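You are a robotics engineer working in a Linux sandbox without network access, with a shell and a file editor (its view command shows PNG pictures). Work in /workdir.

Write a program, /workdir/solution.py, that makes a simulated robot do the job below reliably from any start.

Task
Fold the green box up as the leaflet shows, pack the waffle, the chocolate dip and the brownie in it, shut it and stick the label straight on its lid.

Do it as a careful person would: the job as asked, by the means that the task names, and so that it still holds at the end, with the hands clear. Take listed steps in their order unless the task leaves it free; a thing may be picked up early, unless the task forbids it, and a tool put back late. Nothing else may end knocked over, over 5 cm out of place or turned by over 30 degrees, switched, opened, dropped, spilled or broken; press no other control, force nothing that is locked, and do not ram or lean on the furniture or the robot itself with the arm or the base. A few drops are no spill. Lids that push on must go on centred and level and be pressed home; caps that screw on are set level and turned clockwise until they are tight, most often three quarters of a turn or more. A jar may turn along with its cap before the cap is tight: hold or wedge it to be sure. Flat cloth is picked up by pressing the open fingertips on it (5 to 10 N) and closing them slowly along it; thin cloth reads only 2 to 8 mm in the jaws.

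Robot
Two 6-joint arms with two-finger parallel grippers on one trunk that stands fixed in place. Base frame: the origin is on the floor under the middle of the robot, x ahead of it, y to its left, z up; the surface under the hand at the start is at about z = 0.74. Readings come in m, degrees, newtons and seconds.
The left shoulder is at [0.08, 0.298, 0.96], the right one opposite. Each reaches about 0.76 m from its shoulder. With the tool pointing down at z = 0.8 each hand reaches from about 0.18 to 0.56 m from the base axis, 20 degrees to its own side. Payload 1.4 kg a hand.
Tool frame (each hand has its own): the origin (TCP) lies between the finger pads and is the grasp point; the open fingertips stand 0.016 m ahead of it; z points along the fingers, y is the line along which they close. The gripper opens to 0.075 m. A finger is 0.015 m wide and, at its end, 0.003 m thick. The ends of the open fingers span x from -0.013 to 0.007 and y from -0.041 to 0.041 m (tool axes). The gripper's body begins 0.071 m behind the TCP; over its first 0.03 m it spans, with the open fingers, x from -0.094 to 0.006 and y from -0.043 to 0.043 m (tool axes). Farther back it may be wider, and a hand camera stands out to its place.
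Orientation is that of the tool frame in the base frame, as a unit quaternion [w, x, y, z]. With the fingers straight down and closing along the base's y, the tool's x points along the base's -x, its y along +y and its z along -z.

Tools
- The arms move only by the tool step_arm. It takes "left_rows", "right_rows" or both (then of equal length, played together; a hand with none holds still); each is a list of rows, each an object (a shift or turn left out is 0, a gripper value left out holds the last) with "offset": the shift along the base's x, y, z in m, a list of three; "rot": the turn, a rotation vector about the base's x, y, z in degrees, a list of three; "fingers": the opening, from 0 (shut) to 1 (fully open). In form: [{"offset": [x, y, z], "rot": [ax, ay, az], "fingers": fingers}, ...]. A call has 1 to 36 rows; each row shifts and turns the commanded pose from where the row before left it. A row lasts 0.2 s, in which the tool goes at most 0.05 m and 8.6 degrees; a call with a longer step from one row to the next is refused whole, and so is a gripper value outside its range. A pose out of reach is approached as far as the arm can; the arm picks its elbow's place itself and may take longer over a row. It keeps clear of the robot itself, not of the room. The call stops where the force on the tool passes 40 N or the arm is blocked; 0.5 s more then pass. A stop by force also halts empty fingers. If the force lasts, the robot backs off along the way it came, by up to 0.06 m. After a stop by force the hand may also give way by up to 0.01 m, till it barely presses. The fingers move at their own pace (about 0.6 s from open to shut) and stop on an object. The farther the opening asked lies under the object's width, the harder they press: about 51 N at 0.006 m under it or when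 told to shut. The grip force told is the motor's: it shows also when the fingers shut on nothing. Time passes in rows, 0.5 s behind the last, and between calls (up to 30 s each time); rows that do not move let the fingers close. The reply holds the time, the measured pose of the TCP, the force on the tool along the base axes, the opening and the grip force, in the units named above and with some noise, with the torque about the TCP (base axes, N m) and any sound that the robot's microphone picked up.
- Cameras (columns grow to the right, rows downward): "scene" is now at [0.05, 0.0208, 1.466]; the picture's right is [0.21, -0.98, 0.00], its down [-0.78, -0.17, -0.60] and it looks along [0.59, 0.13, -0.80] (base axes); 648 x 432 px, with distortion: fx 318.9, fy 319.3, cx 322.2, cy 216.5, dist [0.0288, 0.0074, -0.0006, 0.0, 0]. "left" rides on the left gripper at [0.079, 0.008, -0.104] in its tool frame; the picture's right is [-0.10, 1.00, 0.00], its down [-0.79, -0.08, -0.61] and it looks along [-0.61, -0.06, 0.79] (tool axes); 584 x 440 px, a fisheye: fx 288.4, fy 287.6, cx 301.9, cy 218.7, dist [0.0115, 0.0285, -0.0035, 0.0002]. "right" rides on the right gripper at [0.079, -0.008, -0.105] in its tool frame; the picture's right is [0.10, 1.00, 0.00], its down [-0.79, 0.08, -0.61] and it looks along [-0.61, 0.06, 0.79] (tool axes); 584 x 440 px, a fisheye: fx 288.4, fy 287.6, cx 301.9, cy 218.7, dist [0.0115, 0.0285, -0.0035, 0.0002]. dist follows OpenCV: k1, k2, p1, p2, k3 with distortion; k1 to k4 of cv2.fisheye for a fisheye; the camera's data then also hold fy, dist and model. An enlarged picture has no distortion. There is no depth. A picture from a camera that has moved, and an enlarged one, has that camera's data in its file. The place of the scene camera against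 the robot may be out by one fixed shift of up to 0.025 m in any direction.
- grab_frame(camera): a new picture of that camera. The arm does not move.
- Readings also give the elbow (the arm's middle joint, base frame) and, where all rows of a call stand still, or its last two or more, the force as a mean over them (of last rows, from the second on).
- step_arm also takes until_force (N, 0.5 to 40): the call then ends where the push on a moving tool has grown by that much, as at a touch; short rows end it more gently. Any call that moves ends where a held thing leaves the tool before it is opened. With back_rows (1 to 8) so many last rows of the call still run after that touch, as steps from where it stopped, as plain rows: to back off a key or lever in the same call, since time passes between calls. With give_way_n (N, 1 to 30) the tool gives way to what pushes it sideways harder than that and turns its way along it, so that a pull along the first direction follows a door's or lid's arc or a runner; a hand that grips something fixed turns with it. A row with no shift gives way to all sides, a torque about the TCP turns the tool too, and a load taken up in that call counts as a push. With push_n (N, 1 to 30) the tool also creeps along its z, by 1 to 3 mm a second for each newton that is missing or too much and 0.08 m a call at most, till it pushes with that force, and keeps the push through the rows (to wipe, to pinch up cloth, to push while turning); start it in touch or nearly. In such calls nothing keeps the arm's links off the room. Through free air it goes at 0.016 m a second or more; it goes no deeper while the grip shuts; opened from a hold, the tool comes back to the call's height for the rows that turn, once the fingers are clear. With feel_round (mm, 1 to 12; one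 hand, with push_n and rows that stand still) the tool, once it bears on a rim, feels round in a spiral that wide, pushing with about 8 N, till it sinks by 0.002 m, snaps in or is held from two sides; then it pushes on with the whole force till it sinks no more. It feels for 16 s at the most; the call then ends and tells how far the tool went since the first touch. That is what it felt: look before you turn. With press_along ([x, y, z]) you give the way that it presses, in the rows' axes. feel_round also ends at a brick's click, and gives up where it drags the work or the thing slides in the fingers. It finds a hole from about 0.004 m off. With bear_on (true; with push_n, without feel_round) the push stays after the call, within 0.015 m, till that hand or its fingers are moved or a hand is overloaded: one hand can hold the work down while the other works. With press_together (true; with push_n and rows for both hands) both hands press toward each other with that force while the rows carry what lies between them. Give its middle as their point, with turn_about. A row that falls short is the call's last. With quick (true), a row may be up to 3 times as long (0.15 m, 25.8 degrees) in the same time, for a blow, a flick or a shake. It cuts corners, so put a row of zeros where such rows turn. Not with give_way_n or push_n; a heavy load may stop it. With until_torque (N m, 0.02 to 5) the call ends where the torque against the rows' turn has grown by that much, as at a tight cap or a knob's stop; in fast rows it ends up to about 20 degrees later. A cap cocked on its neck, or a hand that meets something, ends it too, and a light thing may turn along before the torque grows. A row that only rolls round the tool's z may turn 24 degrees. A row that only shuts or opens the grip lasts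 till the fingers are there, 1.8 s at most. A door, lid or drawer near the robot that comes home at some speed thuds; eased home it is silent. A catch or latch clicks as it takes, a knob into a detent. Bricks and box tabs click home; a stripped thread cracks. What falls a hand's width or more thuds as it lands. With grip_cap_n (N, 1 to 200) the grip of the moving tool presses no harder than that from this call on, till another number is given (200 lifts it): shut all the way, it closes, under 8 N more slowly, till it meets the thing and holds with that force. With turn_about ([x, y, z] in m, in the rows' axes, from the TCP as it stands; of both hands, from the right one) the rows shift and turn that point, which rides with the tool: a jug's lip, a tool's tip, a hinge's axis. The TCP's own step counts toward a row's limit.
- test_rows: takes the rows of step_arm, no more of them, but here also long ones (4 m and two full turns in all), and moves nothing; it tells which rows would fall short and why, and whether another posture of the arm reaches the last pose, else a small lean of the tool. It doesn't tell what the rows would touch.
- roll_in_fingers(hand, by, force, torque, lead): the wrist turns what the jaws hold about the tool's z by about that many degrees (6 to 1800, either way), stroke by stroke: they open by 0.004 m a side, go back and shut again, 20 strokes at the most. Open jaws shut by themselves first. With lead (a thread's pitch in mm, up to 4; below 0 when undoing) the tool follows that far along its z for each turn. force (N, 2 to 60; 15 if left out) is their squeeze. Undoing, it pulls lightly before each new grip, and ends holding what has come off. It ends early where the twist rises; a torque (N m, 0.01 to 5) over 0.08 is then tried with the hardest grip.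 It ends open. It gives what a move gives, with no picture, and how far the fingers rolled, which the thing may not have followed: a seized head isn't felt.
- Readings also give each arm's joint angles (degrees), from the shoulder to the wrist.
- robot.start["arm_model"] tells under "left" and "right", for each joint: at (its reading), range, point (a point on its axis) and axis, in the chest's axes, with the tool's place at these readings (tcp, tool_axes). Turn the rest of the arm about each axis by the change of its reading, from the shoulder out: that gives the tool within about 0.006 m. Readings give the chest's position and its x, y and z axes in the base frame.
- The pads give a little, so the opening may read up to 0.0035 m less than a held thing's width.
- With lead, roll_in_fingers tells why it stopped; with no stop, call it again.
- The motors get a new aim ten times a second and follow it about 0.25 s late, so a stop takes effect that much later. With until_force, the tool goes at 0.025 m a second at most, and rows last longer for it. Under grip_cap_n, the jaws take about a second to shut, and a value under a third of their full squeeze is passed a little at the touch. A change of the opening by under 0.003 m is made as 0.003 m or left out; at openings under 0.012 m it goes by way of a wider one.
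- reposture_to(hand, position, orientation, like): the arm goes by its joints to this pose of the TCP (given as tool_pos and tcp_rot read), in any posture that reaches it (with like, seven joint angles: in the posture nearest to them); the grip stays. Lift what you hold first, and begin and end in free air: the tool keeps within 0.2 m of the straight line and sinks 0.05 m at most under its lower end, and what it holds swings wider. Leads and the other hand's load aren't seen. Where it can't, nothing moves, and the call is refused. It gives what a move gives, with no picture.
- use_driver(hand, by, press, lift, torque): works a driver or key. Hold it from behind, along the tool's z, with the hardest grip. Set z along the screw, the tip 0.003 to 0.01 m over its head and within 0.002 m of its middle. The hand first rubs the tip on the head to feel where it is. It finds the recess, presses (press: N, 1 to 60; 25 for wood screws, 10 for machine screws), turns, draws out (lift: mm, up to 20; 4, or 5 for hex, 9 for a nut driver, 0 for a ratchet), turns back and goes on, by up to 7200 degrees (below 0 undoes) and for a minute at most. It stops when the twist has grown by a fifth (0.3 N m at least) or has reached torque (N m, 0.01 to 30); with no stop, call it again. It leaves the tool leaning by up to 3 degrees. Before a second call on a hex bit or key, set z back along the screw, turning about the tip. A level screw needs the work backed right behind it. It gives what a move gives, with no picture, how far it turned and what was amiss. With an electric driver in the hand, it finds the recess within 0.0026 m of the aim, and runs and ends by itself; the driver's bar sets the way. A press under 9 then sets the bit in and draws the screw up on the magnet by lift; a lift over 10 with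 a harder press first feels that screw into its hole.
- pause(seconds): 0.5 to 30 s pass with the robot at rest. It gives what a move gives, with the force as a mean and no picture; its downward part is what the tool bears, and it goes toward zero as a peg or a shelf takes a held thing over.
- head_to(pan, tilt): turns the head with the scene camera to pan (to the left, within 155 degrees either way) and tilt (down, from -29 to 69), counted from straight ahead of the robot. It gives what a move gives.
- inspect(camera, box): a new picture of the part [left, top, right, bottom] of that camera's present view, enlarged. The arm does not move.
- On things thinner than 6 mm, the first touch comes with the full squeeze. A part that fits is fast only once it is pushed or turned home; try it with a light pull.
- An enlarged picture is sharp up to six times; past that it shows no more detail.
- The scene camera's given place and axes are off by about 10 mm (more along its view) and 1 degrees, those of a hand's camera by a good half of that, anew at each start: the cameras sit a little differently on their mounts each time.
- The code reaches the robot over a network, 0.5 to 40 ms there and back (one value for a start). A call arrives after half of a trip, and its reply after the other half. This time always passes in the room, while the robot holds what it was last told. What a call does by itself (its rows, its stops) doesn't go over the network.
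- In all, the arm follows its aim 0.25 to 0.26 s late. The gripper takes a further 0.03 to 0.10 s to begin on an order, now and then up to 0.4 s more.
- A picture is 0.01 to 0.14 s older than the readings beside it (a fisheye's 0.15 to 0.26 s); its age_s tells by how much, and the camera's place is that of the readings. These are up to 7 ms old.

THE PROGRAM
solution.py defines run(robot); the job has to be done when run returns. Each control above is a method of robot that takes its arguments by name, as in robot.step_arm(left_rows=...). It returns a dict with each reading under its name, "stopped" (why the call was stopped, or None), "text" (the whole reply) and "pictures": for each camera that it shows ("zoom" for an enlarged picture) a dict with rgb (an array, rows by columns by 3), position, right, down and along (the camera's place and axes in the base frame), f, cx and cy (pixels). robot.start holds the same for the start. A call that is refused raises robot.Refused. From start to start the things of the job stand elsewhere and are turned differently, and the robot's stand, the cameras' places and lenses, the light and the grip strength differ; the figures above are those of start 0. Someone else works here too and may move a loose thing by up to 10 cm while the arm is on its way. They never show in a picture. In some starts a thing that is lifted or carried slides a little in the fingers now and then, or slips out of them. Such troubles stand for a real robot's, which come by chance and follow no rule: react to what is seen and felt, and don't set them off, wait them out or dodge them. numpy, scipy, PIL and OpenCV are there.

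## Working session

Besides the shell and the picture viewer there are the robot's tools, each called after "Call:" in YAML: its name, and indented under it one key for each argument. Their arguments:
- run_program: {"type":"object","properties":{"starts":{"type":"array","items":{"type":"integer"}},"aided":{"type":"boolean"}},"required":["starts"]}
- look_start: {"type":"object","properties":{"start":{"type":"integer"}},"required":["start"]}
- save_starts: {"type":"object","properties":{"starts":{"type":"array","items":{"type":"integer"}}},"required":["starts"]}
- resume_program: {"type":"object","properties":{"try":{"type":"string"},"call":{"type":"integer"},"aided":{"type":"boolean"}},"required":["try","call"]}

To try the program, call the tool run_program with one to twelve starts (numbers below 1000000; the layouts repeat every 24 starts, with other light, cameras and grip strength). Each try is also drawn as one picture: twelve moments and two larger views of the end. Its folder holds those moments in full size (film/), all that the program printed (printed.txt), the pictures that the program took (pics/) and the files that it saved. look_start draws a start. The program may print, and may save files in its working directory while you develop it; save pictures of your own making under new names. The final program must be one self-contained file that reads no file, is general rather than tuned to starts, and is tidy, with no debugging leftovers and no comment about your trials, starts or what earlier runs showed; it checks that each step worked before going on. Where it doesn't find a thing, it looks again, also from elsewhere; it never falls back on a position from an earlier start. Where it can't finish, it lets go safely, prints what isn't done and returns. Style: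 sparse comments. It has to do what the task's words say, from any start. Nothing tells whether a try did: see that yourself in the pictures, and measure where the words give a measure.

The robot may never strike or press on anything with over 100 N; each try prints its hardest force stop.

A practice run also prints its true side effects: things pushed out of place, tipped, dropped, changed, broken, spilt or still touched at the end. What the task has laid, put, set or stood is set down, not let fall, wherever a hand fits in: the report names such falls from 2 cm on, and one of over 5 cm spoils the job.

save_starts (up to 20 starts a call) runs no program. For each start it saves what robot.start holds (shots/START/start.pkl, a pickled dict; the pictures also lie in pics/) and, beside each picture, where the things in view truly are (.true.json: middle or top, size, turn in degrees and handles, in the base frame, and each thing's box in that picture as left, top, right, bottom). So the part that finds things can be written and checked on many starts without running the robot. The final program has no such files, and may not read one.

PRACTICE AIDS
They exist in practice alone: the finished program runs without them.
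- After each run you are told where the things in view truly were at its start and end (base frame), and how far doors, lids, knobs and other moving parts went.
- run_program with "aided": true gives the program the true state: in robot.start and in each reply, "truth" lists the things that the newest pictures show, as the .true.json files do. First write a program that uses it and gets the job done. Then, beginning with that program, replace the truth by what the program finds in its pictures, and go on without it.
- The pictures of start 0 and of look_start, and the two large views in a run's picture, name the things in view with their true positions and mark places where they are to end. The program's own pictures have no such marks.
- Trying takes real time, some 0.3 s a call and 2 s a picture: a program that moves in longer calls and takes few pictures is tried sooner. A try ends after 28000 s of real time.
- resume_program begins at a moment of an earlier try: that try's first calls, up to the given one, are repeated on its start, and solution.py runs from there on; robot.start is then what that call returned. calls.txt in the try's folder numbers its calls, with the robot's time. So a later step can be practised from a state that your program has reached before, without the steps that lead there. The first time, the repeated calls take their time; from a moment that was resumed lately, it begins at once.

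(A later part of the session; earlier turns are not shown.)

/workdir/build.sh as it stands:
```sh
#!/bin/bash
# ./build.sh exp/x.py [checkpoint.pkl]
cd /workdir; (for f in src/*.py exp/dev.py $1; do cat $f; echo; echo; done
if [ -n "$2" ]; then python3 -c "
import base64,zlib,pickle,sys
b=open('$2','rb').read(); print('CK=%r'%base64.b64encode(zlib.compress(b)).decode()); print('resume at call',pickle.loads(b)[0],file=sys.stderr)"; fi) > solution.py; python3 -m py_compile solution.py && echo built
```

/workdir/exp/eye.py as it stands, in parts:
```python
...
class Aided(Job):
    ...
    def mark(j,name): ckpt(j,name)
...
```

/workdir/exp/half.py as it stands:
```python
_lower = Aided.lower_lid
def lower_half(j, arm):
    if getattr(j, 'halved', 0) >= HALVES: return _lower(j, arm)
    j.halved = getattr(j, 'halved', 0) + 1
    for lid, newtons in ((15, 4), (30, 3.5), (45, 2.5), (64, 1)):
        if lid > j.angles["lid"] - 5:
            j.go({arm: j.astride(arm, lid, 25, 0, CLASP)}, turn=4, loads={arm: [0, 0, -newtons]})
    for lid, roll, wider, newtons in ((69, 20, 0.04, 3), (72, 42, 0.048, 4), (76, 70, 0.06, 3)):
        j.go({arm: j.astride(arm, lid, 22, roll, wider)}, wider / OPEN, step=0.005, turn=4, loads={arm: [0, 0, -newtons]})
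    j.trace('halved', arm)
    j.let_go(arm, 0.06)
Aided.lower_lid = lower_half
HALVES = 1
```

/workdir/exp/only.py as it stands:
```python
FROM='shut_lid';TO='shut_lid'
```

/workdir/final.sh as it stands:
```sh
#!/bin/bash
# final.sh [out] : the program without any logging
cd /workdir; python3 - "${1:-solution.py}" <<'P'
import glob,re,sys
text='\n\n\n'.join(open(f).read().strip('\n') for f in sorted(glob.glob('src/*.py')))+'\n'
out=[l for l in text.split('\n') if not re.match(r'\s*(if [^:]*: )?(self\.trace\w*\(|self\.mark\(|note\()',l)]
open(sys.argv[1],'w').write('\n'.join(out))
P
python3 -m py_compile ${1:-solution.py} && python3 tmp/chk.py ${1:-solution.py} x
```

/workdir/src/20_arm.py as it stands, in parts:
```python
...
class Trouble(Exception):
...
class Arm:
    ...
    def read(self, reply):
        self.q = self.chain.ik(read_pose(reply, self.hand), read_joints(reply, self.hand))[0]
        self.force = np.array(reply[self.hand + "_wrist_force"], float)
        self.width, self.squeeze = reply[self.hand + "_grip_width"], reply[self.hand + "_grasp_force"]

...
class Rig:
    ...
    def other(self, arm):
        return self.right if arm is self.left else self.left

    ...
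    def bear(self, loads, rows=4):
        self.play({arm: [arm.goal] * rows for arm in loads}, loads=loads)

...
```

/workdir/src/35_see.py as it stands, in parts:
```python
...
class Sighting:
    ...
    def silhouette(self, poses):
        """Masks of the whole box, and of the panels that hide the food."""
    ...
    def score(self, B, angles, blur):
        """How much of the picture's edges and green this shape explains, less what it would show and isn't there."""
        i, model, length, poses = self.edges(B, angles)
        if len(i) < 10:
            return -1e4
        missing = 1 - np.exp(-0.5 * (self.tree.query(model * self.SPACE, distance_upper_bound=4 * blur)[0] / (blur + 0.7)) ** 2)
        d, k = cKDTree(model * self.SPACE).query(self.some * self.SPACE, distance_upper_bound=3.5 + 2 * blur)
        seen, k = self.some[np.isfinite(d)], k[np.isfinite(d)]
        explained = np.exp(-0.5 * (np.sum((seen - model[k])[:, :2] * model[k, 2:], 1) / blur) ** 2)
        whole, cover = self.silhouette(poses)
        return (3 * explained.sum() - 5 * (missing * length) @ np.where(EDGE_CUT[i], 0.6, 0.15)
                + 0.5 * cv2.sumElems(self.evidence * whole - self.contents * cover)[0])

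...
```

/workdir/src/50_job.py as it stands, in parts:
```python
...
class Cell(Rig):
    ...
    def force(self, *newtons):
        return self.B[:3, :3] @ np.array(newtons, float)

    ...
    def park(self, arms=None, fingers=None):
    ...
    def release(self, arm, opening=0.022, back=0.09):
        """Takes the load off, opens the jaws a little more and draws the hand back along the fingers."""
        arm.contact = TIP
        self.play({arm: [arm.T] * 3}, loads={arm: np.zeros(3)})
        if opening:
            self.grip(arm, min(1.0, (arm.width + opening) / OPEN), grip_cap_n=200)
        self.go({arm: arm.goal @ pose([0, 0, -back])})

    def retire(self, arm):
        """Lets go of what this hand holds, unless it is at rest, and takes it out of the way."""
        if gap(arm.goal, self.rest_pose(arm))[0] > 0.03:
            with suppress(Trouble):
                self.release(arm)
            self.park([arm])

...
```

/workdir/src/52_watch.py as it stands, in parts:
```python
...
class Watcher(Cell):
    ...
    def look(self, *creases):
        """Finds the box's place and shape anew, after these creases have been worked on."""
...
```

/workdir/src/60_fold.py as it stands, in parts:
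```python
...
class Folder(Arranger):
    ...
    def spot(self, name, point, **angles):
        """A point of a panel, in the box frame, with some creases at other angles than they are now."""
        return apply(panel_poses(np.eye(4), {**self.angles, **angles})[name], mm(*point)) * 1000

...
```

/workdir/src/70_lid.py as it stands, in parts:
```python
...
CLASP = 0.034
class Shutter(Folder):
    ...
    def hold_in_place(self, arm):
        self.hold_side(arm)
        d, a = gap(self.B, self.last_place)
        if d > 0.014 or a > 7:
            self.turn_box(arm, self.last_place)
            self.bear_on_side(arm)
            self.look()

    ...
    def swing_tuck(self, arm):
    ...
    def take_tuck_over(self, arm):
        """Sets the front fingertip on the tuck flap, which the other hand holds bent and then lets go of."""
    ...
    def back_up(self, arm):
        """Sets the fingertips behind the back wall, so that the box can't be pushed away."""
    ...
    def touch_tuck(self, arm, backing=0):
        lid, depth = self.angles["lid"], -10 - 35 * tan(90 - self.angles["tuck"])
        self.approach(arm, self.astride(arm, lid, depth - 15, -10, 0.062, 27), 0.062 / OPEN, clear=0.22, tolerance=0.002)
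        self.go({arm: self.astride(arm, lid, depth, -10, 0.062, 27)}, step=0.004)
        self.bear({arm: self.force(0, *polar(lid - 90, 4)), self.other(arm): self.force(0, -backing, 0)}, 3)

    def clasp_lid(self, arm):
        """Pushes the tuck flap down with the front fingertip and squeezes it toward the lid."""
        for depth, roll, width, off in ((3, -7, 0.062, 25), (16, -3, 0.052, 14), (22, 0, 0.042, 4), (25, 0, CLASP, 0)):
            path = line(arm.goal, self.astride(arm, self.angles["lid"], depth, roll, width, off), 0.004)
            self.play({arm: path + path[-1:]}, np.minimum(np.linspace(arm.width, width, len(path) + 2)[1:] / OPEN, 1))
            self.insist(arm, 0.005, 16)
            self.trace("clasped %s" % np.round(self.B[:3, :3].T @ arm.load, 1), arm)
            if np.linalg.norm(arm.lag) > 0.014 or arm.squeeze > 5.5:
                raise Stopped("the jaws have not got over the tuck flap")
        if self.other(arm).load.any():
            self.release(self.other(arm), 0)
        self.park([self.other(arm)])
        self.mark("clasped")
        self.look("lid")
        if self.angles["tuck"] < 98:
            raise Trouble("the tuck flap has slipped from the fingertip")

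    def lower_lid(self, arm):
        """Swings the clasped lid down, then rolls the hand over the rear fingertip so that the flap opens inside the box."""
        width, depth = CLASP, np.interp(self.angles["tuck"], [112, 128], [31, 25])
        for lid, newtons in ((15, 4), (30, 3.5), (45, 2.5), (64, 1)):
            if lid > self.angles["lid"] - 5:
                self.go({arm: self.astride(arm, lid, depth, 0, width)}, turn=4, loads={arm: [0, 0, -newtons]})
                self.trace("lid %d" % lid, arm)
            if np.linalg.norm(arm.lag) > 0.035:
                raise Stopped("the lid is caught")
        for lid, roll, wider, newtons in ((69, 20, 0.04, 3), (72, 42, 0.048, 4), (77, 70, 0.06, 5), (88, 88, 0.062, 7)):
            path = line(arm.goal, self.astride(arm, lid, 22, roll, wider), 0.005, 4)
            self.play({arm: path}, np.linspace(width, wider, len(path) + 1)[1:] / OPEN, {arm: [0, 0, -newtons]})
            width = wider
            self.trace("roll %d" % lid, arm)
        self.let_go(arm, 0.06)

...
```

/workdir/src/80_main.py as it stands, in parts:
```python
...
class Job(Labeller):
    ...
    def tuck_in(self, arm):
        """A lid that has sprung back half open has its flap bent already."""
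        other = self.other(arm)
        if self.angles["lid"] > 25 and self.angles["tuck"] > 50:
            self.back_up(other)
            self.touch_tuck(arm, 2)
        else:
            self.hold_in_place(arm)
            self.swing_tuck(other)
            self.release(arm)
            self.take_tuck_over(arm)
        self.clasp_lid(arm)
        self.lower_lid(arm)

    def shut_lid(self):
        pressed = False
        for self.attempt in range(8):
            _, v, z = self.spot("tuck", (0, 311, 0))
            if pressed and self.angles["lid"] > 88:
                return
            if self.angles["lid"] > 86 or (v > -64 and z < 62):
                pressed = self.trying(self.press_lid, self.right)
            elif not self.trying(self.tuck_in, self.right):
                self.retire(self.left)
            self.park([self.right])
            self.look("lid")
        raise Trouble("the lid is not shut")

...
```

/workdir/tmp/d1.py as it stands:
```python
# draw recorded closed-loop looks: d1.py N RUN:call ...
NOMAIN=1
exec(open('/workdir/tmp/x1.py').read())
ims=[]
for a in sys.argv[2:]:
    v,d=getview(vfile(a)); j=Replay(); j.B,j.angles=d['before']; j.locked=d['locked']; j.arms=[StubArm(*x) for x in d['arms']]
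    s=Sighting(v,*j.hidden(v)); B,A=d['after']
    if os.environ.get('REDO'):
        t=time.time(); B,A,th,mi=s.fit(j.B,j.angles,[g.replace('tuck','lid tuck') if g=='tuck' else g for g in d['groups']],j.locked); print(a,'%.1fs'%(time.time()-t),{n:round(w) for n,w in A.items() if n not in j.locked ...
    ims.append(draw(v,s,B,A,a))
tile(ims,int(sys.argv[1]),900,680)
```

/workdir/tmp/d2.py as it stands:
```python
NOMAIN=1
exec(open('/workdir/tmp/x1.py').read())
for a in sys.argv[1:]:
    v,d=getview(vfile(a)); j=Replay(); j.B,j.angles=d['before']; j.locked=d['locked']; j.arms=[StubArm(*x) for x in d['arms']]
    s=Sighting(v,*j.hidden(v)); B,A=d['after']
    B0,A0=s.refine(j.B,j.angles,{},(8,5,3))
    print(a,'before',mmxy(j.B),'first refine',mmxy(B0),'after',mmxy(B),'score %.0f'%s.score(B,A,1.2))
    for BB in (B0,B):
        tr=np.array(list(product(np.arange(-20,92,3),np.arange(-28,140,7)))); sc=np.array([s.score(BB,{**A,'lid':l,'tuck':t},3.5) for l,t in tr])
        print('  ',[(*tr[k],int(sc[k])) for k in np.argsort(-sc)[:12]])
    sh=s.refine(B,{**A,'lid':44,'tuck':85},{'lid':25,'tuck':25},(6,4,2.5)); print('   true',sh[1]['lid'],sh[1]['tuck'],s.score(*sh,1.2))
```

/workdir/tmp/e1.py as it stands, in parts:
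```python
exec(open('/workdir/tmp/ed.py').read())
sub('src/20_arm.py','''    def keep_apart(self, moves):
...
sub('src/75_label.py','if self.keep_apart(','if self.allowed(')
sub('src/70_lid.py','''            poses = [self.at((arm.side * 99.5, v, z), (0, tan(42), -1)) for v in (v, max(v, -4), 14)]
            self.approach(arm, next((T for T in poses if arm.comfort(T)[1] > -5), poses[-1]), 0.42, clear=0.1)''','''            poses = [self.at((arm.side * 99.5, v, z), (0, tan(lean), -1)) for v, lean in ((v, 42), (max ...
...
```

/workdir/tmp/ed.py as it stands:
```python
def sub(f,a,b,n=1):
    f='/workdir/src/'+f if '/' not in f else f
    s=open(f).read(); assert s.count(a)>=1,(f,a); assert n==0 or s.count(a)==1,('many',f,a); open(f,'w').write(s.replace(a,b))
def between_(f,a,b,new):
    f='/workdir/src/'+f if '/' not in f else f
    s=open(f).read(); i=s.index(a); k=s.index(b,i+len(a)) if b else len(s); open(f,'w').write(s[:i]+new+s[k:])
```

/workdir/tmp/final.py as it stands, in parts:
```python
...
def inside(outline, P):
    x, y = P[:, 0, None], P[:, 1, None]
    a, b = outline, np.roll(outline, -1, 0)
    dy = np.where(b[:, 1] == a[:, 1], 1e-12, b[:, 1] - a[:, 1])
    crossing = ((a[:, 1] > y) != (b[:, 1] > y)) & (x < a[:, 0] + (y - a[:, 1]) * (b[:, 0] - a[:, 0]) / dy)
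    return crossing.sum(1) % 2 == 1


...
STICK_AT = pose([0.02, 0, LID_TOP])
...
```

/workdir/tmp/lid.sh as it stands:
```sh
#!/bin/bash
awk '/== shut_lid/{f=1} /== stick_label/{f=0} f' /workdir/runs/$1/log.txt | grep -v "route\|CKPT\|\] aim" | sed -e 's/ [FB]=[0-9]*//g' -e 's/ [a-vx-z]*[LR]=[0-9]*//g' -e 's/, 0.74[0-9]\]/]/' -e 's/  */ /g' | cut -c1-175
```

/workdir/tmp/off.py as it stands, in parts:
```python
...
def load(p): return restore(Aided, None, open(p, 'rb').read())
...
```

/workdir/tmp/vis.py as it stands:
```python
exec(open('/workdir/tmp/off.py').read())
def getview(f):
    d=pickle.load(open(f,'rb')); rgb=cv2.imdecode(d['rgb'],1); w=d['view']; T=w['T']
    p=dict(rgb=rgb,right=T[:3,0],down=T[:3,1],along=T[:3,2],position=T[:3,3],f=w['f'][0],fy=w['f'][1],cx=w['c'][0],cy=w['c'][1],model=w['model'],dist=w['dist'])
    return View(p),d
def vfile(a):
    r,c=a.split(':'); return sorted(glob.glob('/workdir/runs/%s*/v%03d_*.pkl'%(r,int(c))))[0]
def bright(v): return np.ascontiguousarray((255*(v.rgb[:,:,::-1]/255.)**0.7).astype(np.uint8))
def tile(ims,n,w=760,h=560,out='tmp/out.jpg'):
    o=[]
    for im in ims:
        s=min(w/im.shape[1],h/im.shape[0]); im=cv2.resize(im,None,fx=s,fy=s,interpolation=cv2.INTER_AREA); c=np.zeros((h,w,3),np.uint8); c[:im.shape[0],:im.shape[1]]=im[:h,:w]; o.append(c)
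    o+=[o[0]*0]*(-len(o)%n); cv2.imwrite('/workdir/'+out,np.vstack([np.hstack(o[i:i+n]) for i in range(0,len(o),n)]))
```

```bash
cd /workdir && sed -i '2a mmxy=lambda F: np.round(F[:2,3]*1000).astype(int).tolist()' tmp/d2.py && OMP_NUM_THREADS=1 python3 tmp/d2.py 090_start149:613 090_start149:622 090_start149:624 | sed -e 's/np.int64//g' -e 's/[()]//g'; cat tmp/x1.py | head -60
```

```text
090_start149:613 before [443, 15] first refine [443, 15] after [429, 15] score 4189
   [85, 70, 3860, 88, 70, 3781, 85, 63, 3780, 82, 63, 3729, 91, 70, 3702, 82, 70, 3651, 91, -21, 3622, 85, 77, 3598, 82, 126, 3597, 88, 63, 3594, 88, -14, 3585, 85, -7, 3584]
   [73, 133, 5128, 70, 133, 5114, 67, 133, 5105, 58, 126, 5051, 40, 84, 5037, 76, 133, 5027, 64, 133, 5021, 61, 126, 5014, 52, 119, 5012, 67, -28, 5012, 40, 77, 5010, 40, 91, 5009]
   true 44.85908095283041 90.3136256790677 3764.0700816600593
090_start149:622 before [429, 15] first refine [429, 15] after [481, 20] score 4011
   [19, 126, 2250, 19, 119, 2249, 19, 112, 2239, 19, 98, 2237, 19, 91, 2235, 22, 133, 2234, 19, 105, 2232, 22, 126, 2223, 19, 133, 2221, 19, 84, 2218, 22, 119, 2215, 22, 112, 2197]
   [76, 133, 4850, 73, 133, 4843, 70, 133, 4814, 79, 133, 4801, 79, 126, 4778, 61, 126, 4772, 43, 84, 4768, 58, 7, 4761, 55, 119, 4758, 43, 77, 4754, 61, 0, 4751, 52, 28, 4748]
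   true 43.216968161676384 83.6149489312691 4038.457928284177
090_start149:624 before [476, 17] first refine [477, 17] after [481, 20] score 4084
   [73, 133, 4089, 76, 133, 4076, 70, 133, 4061, 67, 133, 4044, 46, 105, 4040, 58, 126, 4033, 49, 112, 4032, 43, 91, 4024, 64, 133, 4022, 52, 119, 4022, 43, 98, 4016, 40, 84, 4014]
   [76, 133, 4995, 73, 133, 4967, 70, 133, 4949, 79, 133, 4944, 61, 126, 4897, 79, 126, 4891, 43, 84, 4886, 58, 7, 4876, 43, 77, 4871, 67, 133, 4864, 61, 0, 4861, 52, 28, 4861]
   true 43.100979964002775 83.28202916004169 4120.073835032514
# replay recorded looks through Watcher.sight
exec(open('/workdir/tmp/vis.py').read())
import time
class StubArm:
    def __init__(a,T,w,P): a.T,a.width,a.q=T,w,None; a.chain=a; a.P=P
    def frames(a,q): return a.T,a.P,None
class Replay(Watcher):
    def __init__(j): j.locked=set(); j.angles=dict.fromkeys(CREASES,0.0)
    def zoom(j,*a): return j.v
    def trace_sight(j,v,g,B,A,there,missing): j.last=(B,A,there,missing)
def track(run,verbose):
    j=Replay(); out=[]; fix=np.eye(4)
    for f in sorted(glob.glob('runs/%s/v*.pkl'%run)):
        v,d=getview(f)
        if not d['tag'].startswith('look'): continue
        j.v=v; j.B=d['before'][0]; j.arms=[StubArm(*a) for a in d['arms']]; At=d['angles']; Bt=d['B']; fresh={n for k,n in NAMES.items() if k in d['truth']}
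        if max(At.values())<3: j.B=slid(Bt,[.002,.002,.01])
        for c in 'RL':
            if At['outer'+c]>86 and At['inner'+c]>80 and 'outer'+c not in j.locked:
                new={n for n in CREASES if UPRIGHT[n] and (n[-1]==c or len(j.locked))}; j.locked|=new; j.angles.update(dict.fromkeys(new,90.0))
        names=[n for n in d['tag'].split()[1:] if n!='tuck' and n not in j.locked]; t=time.time()
        ok=j.sight([g for n in names for g in MOVES_WITH.get(n,[n])]); B,A,there,missing=j.last
        e=np.r_[(B[:2,3]-Bt[:2,3])*1000,wrap(yaw_of(B)-yaw_of(Bt))]
        out.append(dict(f=f,tag=d['tag'],e=e,A=A,At=At,B=B,fresh=fresh,t=time.time()-t,there=there,missing=missing,ok=ok,seen='green box' in d['truth'],locked=set(j.locked)))
        if verbose: print(os.path.basename(f)[1:4],d['tag'][5:],np.round(e,1),' '.join('%s %.0f/%.0f%s'%(n,A[n],At[n],'' if n in fresh else '?') for n in CREASES if (abs(A[n]-At[n])>2.5 and n not in j.locked) or n in d['tag']),'%.0f/%.0f'%(there,missing),'' if ok else 'BAD',flush=True)
    return out
def draw(v,s,B,A,tag=''):
    i,m,l,_=s.edges(B,A); p=m[:,:2]; lo=np.maximum(p.min(0)-25,0).astype(int); hi=(p.max(0)+25).astype(int); Z=2
    im=cv2.resize(bright(v),None,fx=Z,fy=Z,interpolation=cv2.INTER_CUBIC)
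    for q in s.points: im[min(int(q[1]*Z+1),im.shape[0]-1),min(int(q[0]*Z+1),im.shape[1]-1)]=(0,255,255)
    for q,c in zip(m,EDGE_CUT[i]): cv2.line(im,tuple((q[:2]*Z+1).astype(int)),tuple(((q[:2]+2*q[2:])*Z+1).astype(int)),(0,0,255) if c else (255,0,255),1)
    im=np.ascontiguousarray(im[lo[1]*Z:hi[1]*Z,lo[0]*Z:hi[0]*Z]); cv2.putText(im,tag,(5,25),0,0.7,(255,255,0),2); return im
if 'NOMAIN' not in globals():
    for r in sys.argv[1:]: pickle.dump(track(r,len(sys.argv)==2),open('tmp/track_%s.pkl'%r,'wb'))
```

```bash
cd /workdir && python3 - <<'E'
exec(open('/workdir/tmp/ed.py').read())
sub('35_see.py','''        whole, cover = self.silhouette(poses)
        return (3 * explained.sum() - 5''','''        whole, cover = self.silhouette(poses)
        overbent = max(0, angles["tuck"] - 100) * (angles["lid"] > 25)
        return (3 * explained.sum() - 12 * overbent - 5''')
between_('70_lid.py','''        if self.other(arm).load.any():
            self.release(self.other(arm), 0)''','''    def lower_lid''','''
''')
sub('70_lid.py','''    def lower_lid(self, arm):
        """Swings the clasped lid down, then rolls the hand over the rear fingertip so that the flap opens inside the box."""
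        width, depth = CLASP, np.interp(self.angles["tuck"], [112, 128], [31, 25])
''','''    def lower_lid(self, arm, depth):
        """Swings the clasped lid down, then rolls the hand over the rear fingertip so that the flap opens inside the box."""
        width = CLASP
''')
between_('80_main.py','''        if self.angles["lid"] > 25 and self.angles["tuck"] > 50:''','''    def shut_lid''','''        if self.angles["lid"] > 25 and self.angles["tuck"] > 50:
            self.back_up(other)
            self.touch_tuck(arm, 2)
            self.clasp_lid(arm)
            self.bear({other: self.force(0, -1, 0)}, 1)
            self.lower_lid(arm, 27)
            return self.release(other, 0)
        self.hold_in_place(arm)
        self.swing_tuck(other)
        self.release(arm)
        self.take_tuck_over(arm)
        self.clasp_lid(arm)
        self.park([other])
        self.mark("clasped")
        self.look("lid")
        if self.angles["tuck"] < 98:
            raise Trouble("the tuck flap has slipped from the fingertip")
        self.lower_lid(arm, np.interp(self.angles["tuck"], [112, 128], [31, 25]))

''')
sub('80_main.py','''                self.retire(self.left)
            self.park([self.right])
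            self.look("lid")''','''                self.retire(self.left)
            self.park()
            self.look("lid")''')
sub('/workdir/exp/half.py','def lower_half(j, arm):','def lower_half(j, arm, d):')
sub('/workdir/exp/half.py','_lower(j, arm)','_lower(j, arm, d)')
E
sed -n '/def clasp_lid/,/def lower_lid/p' src/70_lid.py
REDO=1 OMP_NUM_THREADS=1 python3 tmp/d1.py 4 090_start149:613 090_start149:622 090_start149:624 090_start149:634 090_start149:666 090_start149:694 089_start160:777 089_start149:617 089_start144:657 089_start111:721 089_start148:743 089_start148:731 | cut -c1-150
```

```text
    def clasp_lid(self, arm):
        """Pushes the tuck flap down with the front fingertip and squeezes it toward the lid."""
        for depth, roll, width, off in ((3, -7, 0.062, 25), (16, -3, 0.052, 14), (22, 0, 0.042, 4), (25, 0, CLASP, 0)):
            path = line(arm.goal, self.astride(arm, self.angles["lid"], depth, roll, width, off), 0.004)
            self.play({arm: path + path[-1:]}, np.minimum(np.linspace(arm.width, width, len(path) + 2)[1:] / OPEN, 1))
            self.insist(arm, 0.005, 16)
            self.trace("clasped %s" % np.round(self.B[:3, :3].T @ arm.load, 1), arm)
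            if np.linalg.norm(arm.lag) > 0.014 or arm.squeeze > 5.5:
                raise Stopped("the jaws have not got over the tuck flap")

    def lower_lid(self, arm, depth):
090_start149:613 18.1s {'lid': 41, 'tuck': 91, 'wingL': 96, 'wingR': 92, 'rocked': 0} 835 146
090_start149:622 17.6s {'lid': 43, 'tuck': 78, 'wingL': 95, 'wingR': 92, 'rocked': 0} 718 144
090_start149:624 19.0s {'lid': 43, 'tuck': 80, 'wingL': 95, 'wingR': 90, 'rocked': 0} 770 161
090_start149:634 7.8s {'lid': 46, 'tuck': 86, 'wingL': 90, 'wingR': 87, 'rocked': 0} 799 110
090_start149:666 20.0s {'lid': 82, 'tuck': 79, 'wingL': 89, 'wingR': 87, 'rocked': 0} 540 121
090_start149:694 3.5s {'lid': 93, 'tuck': 99, 'wingL': 96, 'wingR': 83, 'rocked': 0} 458 62
089_start160:777 6.4s {'lid': 49, 'tuck': 83, 'wingL': 95, 'wingR': 91, 'rocked': 0} 822 78
089_start149:617 18.7s {'lid': 46, 'tuck': 89, 'wingL': 95, 'wingR': 93, 'rocked': 0} 840 160
089_start144:657 17.2s {'lid': 93, 'tuck': 85, 'wingL': 98, 'wingR': 96, 'rocked': 0} 589 122
089_start111:721 17.8s {'lid': 93, 'tuck': 85, 'wingL': 90, 'wingR': 90, 'rocked': 0} 578 131
089_start148:743 7.0s {'lid': 93, 'tuck': 85, 'wingL': 88, 'wingR': 100, 'rocked': 0} 666 72
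089_start148:731 17.9s {'lid': 4, 'tuck': 128, 'wingL': 88, 'wingR': 100, 'rocked': 0} 1072 227
```

```bash
cd /workdir && python3 - <<'E'
exec(open('/workdir/tmp/ed.py').read())
sub('80_main.py','''            _, v, z = self.spot("tuck", (0, 311, 0))
''','')
sub('80_main.py','''self.angles["lid"] > 86 or (v > -64 and z < 62):''','''self.angles["lid"] > 62:''')
sub('80_main.py','''    def shut_lid(self):
''','''    def shut_lid(self):
        """The lid stays more than half shut only with its flap inside."""
''')
E
./build.sh "exp/eye.py exp/half.py exp/only.py" runs/089_start149/ck_fold_wings.pkl
```

```text
built
resume at call 578
```

Call:
resume_program:
  try: "089_start149"
  call: 578
  aided: true

```text
start 149: the program ran to its end; ended at 1148 s after 78 calls; force stops 0; side effects: none; picture: runs/091_start149/film.png
truly, at the start (base frame, m): green box middle [0.42, 0.042, 0.741], turned -87.0 degrees; waffle middle [0.511, 0.356, 0.749], turned 88.0 degrees; green box inside top [0.424, 0.042, 0.743], turned -87.0 degrees; chocolate dip middle [0.608, 0.376, 0.748], turned 37.0 degrees; brownie middle [0.407, 0.443, 0.748], turned 129.0 degrees; label middle [0.521, -0.252, 0.815], turned -119.0 degrees; label feeder middle [0.554, -0.271, 0.777], turned -119.0 degrees; green box right inner wall middle [0.43, -0.169, 0.741], turned to 0.0 degrees (shut 90.0, open 0.0); green box right wall top middle [0.429, -0.133, 0.741], turned to 0.0 degrees (shut 90.0, open 0.0); green box right front ear middle [0.332, -0.09, 0.741], turned to -0.0 degrees (shut 90.0, open 0.0); green box right outer wall middle [0.427, -0.095, 0.741], turned to 0.0 degrees (shut 90.0, open 0.0); green box left inner wall middle [0.409, 0.253, 0.741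], turned to 0.0 degrees (shut 90.0, open 0.0)
truly, at the end (base frame, m): green box middle [0.436, 0.008, 0.741], turned -89.0 degrees; waffle middle [0.467, 0.015, 0.752], turned -89.0 degrees; chocolate dip middle [0.412, -0.041, 0.751], turned 34.0 degrees; brownie middle [0.415, 0.041, 0.751], turned 91.0 degrees; label middle [0.521, -0.252, 0.815], turned -119.0 degrees; label feeder middle [0.554, -0.271, 0.777], turned -119.0 degrees; green box left wall top middle [0.434, 0.108, 0.81], turned to 84.7 degrees (shut 90.0, open 0.0)
truly, parts that move: green box right inner wall turns from 90 (shut) to 0 (open) degrees: 0 at the start, 0 to 90.3 on the way, 90.3 at the end; green box right wall top turns from 90 (shut) to 0 (open) degrees: 0 at the start, 0 to 90.5 on the way, 89.1 at the end; green box right front ear turns from 90 (shut) to 0 (open) degrees: -0 at the start, -0 to 90 on the way, 89.5 at the end; green box right outer wall turns from 90 (shut) to 0 (open) degrees: 0 at the start, 0 to 90.4 on the way, 89.6 at the end; green box left inner wall turns from 90 (shut) to 0 (open) degrees: 0 at the start, 0 to 94.7 on the way, 94.7 at the end; green box right lid wing turns from 90 (shut) to 0 (open) degrees: 87.3 at the start, 87.3 to 89.1 on the way, 89.1 at the end; green box front wall turns from 90 (shut) to 0 (open) degrees: 89.5 at the start, 89.2 to 89.5 on the way, 89.2 at the end; green box back wall turns from 90 (shut) to 0 (open) degrees: 89.6 at the start, 89.5 to 91.1 on the way, 91.1 at the end
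```

```bash
cd /workdir; tmp/lid.sh 091_start149 | tail -n +9 | sed -e 's/ w[LR]=[0-9]*//g' | head -60
```

```text
[603] look lid tuck [444, 14] -92 lid=5/4 tuck=123/126/87 1056/194 
[610] halved box [0.441, 0.014] -91 tilt 0 | lid=65 tuck=105 r tip [ 19.3 -52. 92.2] err [-0.7 10.3 2.1] F [ 2. -2. 2.] g0.3 w60
[614] look lid tuck [433, 13] -92 lid=40 tuck=89/88 824/148 
[619] backed box [0.439, 0.014] -91 tilt 0 | lid=38 tuck=82 l tip [20.8 73.5 51.6] err [0.8 0.5 1.6] F [ 2. 6. -1.] g39.5 w0
[629] clasped [-0.2 1.4 -0.2] box [0.436, 0.012] -89 tilt 0 | lid=36 tuck=112 r tip [ 22.5 -14.8 149.3] err [ 2.5 -0.5 -2.1] F [ 1. -1. -1.] g0.0 w60
[630] clasped [-0.2 1.4 -0.2] box [0.436, 0.012] -90 tilt 0 | lid=32 tuck=123 r tip [ 20.6 -9.8 142.9] err [0.6 2.4 3.6] F [ 3. -4. 1.] g0.3 w51
[631] clasped [-0.2 1.4 -0.2] box [0.436, 0.012] -90 tilt 0 | lid=31 tuck=125 r tip [ 18.4 -11.4 136.8] err [-1.6 1.7 4.3] F [ 2. -3. 2.] g0.6 w42
[633] clasped [-0.6 2.3 -1.1] box [0.436, 0.012] -90 tilt 0 | lid=34 tuck=131 r tip [ 17.4 -11. 133.3] err [-2.6 0.1 3.1] F [ 2. -5. 2.] g0.5 w34
[635] lid 45 box [0.439, 0.012] -89 tilt 0 | lid=53 tuck=121 r tip [ 21.5 -28.8 108.1] err [ 1.5 -14.2 -14.5] F [ 0. -0. 3.] g1.2 w34
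[636] lid 64 box [0.441, 0.011] -88 tilt 0 | lid=70 tuck=121 r tip [ 22.8 -37.7 80.5] err [ 2.8 -9.5 -14.3] F [-0. -1. 2.] g1.0 w34
[637] roll 69 box [0.442, 0.011] -88 tilt 0 | lid=66 tuck=104 r tip [ 20.9 -43.2 86.9] err [ 0.9 -1.3 -2.5] F [-0. 1. -0.] g0.9 w40
[638] roll 72 box [0.441, 0.011] -88 tilt 0 | lid=69 tuck=104 r tip [ 21.2 -51.2 85.6] err [ 1.2 0.2 -2.1] F [-1. 1. -0.] g0.4 w47
[639] roll 77 box [0.437, 0.008] -89 tilt 0 | lid=79 tuck=99 r tip [ 24.5 -64.3 78.5] err [ 4.5 -1.6 -9.4] F [ 0. -3. 2.] g0.1 w61
[640] roll 88 box [0.436, 0.008] -89 tilt 0 | lid=91 tuck=89 r tip [ 24.6 -66.8 62.5] err [ 4.6 -0.1 -10.6] F [ 1. -2. 3.] g0.5 w61
[646] look lid tuck [430, 8] -89 lid=93 tuck=85 573/126 
[651] pressed box [0.436, 0.008] -89 tilt 0 | lid=91 tuck=88 r tip [ 36.1 -41.2 59.3] err [ 6.1 -4.5 -8.7] F [-1. -0. 12.] g42.3 w0
[655] look lid tuck [430, 8] -89 lid=93 tuck=85 560/133 
[655] DONE
[656] end box [0.436, 0.008] -89 tilt 0 | 
[656] things w[467, 15, 752],-89,t0 c[412, -41, 751],34,t0 b[415, 41, 751],91,t0 l[521, -252, 815],-119,t0
```

```bash
cd /workdir
./final.sh tmp/final.py; cat tmp/chk.py; wc tmp/final.py; grep -n "traceback\|note\b\|trace\|\.mark(\|rooms\|as trouble" tmp/final.py; cat src/30_calib.py
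```

```text
unused ['face_samples', 'run'] ['about', 'arc', 'beside', 'difference', 'drawn', 'find', 'jaws', 'laying', 'leaning', 'outside', 'pinch', 'press', 'push', 'rating', 'rect', 'residuals', 'spare', 'step', 'taking', 'tip', 'touch', 'under', 'unpack']
import ast,builtins,sys,symtable,re
src=open(sys.argv[1] if len(sys.argv)>1 else '/workdir/solution.py').read(); top=symtable.symtable(src,'s','exec')
G={s.get_name() for s in top.get_symbols() if s.is_assigned() or s.is_imported() or s.is_namespace()}|set(dir(builtins)); used=set()
def walk(t):
    for s in t.get_symbols():
        if s.is_referenced() and (s.is_global() or t is top):
            used.add(s.get_name())
            if s.get_name() not in G: print('undefined',s.get_name(),'in',t.get_name())
    for c in t.get_children(): walk(c)
walk(top)
T=ast.parse(src); defs={n.name for n in ast.walk(T) if isinstance(n,ast.FunctionDef)}|{n.attr for n in ast.walk(T) if isinstance(n,ast.Attribute) and isinstance(n.ctx,ast.Store)}|{t.id for c in ast.walk(T) if isinstance(c,ast.ClassDef) for n in c.body if isinstance(n,ast.Assign) for t in n.targets}
loads={n.attr for n in ast.walk(T) if isinstance(n,ast.Attribute) and isinstance(n.ctx,ast.Load)}
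for n in ast.walk(T):
    if isinstance(n,ast.Attribute) and isinstance(n.value,ast.Name) and n.value.id in ('self','arm') and n.attr not in defs: print('no attr',n.attr,n.lineno)
if len(sys.argv)>2: print('unused',sorted(G-set(dir(builtins))-used),sorted(defs-loads-used-G))
  2718  17055 136203 tmp/final.py
1229:            rooms = np.array([np.r_[arm.room(q, obstacles), self.apart({arm: q}) + 0.01] for q in path[start:]])
1230:            spare = (rooms - np.minimum(0.018, np.minimum(rooms[0], rooms[-1]) - 0.004)).min()
1286:        except Trouble as trouble:
2697:            except (Trouble, self.robot.Refused) as trouble:
2711:            except Trouble as trouble:
# ---------------------------------------------------------------- finding the blank, calibrating

def square(size):
    return np.ones((size, size), np.uint8)


def find_shape(view, layer, z, outlines, turns, where=None, against=None, cell=0.003):
    """How well these outlines match the layer at their best place on the plane z, and that place on the table.

    The layer should be 1 within them and 0 round them, or within the outlines `against`."""
    def drawn(polygons, yaw):
        shape = np.zeros((2 * half + 1,) * 2, np.uint8)
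        for P in polygons:
            cv2.fillPoly(shape, [np.round(((P @ rz(yaw).T)[:, :2] / cell + half) * 8).astype(np.int32)], 1, shift=3)
        return shape.astype(np.float32)

    half = int(np.linalg.norm(np.concatenate(outlines), axis=1).max() / cell) + 5
    xs, ys = np.meshgrid(np.arange(0.05, 1.05, cell), np.arange(-0.7, 0.8, cell))
    P = np.stack([xs, ys, 0 * xs + z], -1)
    pixels = view.project(P)
    seen = (view.sample(layer, pixels) * view.within(pixels)).astype(np.float32)
    allowed, found = np.uint8(where(P) if where else xs > 0), []
    for yaw in turns:
        shape = drawn(outlines, yaw)
        stencil = shape - (drawn(against, yaw) if against else cv2.dilate(shape, square(7)) - shape)
        _, most, _, (col, row) = cv2.minMaxLoc(cv2.filter2D(seen, -1, stencil / shape.sum(), borderType=cv2.BORDER_CONSTANT), allowed)
        found.append((most, pose([xs[row, col], ys[row, col], TABLE], rz(yaw))))
    return max(found, key=lambda f: f[0])


def find_blank(view):
    """Rough pose of the flat blank."""
    outlines = [panel[3] for panel in PANELS.values()]
    return raised(find_shape(view, np.float32(view.greenness > 0.15), TABLE, outlines, range(0, 360, 4), cell=0.005)[1], CARD)


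def outline_points(view, T, B, reach):
    """Where the blank's outline shows in the picture, near where it is expected."""
    P = apply(B, EDGE_POINT[EDGE_OPEN])
    p = view.project(P, T)
    along = view.project(P + 1e-3 * EDGE_ALONG[EDGE_OPEN] @ B[:3, :3].T, T) - p
    outward = view.project(P + 1e-3 * EDGE_OUT[EDGE_OPEN] @ B[:3, :3].T, T) - p
    n = np.c_[-along[:, 1], along[:, 0]] / (np.linalg.norm(along, axis=1, keepdims=True) + 1e-9)
    n *= np.sign(np.sum(n * outward, 1))[:, None]
    s = np.arange(-reach - 3, reach + 3.01, 0.5)
    scan = p[:, None] + n[:, None] * s[None, :, None]
    green, hue, light = (view.sample(layer, scan) for layer in (view.green, view.greenness, view.light))
    fall = green[:, 4:-8] - green[:, 8:-4]
    onto_table = (hue[:, :-12] > 0.15) & (hue[:, 12:] < 0.12) & (light[:, 12:] > 0.75 * light[:, :-12])
    i = np.argmax(fall * onto_table, 1)
    k = np.arange(len(P))
    good = (fall[k, i] > 5) & onto_table[k, i] & view.within(p, 6) & (i > 0) & (i < fall.shape[1] - 1)
    i = np.clip(i, 1, fall.shape[1] - 2)
    a, b, c = fall[k, i - 1], fall[k, i], fall[k, i + 1]
    offset = s[6:-6][i] + 0.5 * np.clip(0.5 * (a - c) / np.minimum(a - 2 * b + c, -1e-6), -1, 1)
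    return EDGE_POINT[EDGE_OPEN][good], (p + n * offset[:, None])[good], n[good]


def camera_from_blank(view, B, reaches=(30, 20, 10, 5, 3, 2)):
    """The camera's pose in the blank's frame, or None."""
    T = view.T
    for reach in reaches:
        P, seen, n = outline_points(view, T, B, reach)
        if len(P) < 60:
            return None
        P = apply(B, P)
        fit = least_squares(lambda x: np.r_[np.sum((view.project(P, nudge(T, x)) - seen) * n, 1), x * reach * 4],
                            np.zeros(6), loss="cauchy", f_scale=max(0.5, reach / 5), x_scale=[1, 1, 1, 4, 4, 4])
        T = nudge(T, fit.x)
    return inv(B) @ T if len(P) > 120 and np.median(np.abs(fit.fun)) < 0.35 else None


TIP_SEEN = np.array([[0.0042, -0.0393, 0.016], [0.0042, 0.0393, 0.016]])


def fingertips(views, mount):
    """The two open fingertips' pixels in a hand camera."""
    light = np.median([v.light for v in views], 0)
    tips = []
    for guess in views[0].project(TIP_SEEN, mount):
        x, y = np.round(guess).astype(int)
        patch = cv2.resize(light[y - 28:y + 29, x - 28:x + 29], None, fx=4, fy=4, interpolation=cv2.INTER_CUBIC)
        dark = (patch < (np.percentile(patch, 3) + np.percentile(patch, 60)) / 2).astype(np.uint8)
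        count, labels, stats, _ = cv2.connectedComponentsWithStats(dark)
        if count < 2:
            return None
        rows, cols = np.nonzero(labels == 1 + stats[1:, cv2.CC_STAT_AREA].argmax())
        if rows.min() < 4:
            return None
        tips.append((np.array([cols[rows < rows.min() + 6].mean(), rows.min() - 0.5]) + 0.5) / 4 - 0.5 + [x - 28, y - 28])
    return np.array(tips)


def calibrate(arms, sights, tips, scene_in_blank, scene_given, B):
    """Fit both arms' joint offsets, bases and camera mounts, and the blank's place, to the sights of the blank."""
    flex = {arm: [arm.flex(q, way) for q, way, _, _ in sights[arm]] for arm in arms}

    def unpack(x):
        blank = pose(B[:3, 3] + [x[0], x[1], 0], expm([0, 0, x[2]]) @ B[:3, :3])
        parts = []
        for arm, y in zip(arms, x[3:].reshape(2, 18)):
            shoulder = pose(arm.chain.points[1])
            parts.append((y[:6], nudge(shoulder, y[6:12]) @ inv(shoulder), nudge(arm.mount, y[12:]), y))
        return blank, parts

    def difference(A, C):
        return np.r_[(A[:3, 3] - C[:3, 3]) * 1000, logm(A[:3, :3] @ C[:3, :3].T) * 180]

    def residuals(x):
        blank, parts = unpack(x)
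        r = [difference(blank @ scene_in_blank, scene_given) * [0.05, 0.05, 0.05, 0.2, 0.2, 0.2]]
        for arm, (offsets, base, mount, y) in zip(arms, parts):
            for (q, _, seen, _), bend in zip(sights[arm], flex[arm]):
                r.append(difference(base @ arm.chain.fk(q + offsets + bend) @ mount, blank @ seen))
            if tips[arm] is not None:
                r.append((sights[arm][0][3].project(TIP_SEEN, mount) - tips[arm]).ravel())
            r.append(y * np.repeat([30, 30, 120, 60, 70, 70], 3))
        return np.concatenate(r)

    fit = least_squares(residuals, np.zeros(39), loss="soft_l1", x_scale=0.01)
    blank, parts = unpack(fit.x)
    for arm, (offsets, base, mount, _) in zip(arms, parts):
        arm.offsets, arm.base, arm.mount = offsets, base, mount
        arm.goal = arm.true_pose(arm.aim)
    return blank


def slid(B, x):
    return pose(B[:3, 3] + [x[0], x[1], 0], expm([0, 0, x[2]]) @ B[:3, :3])
```

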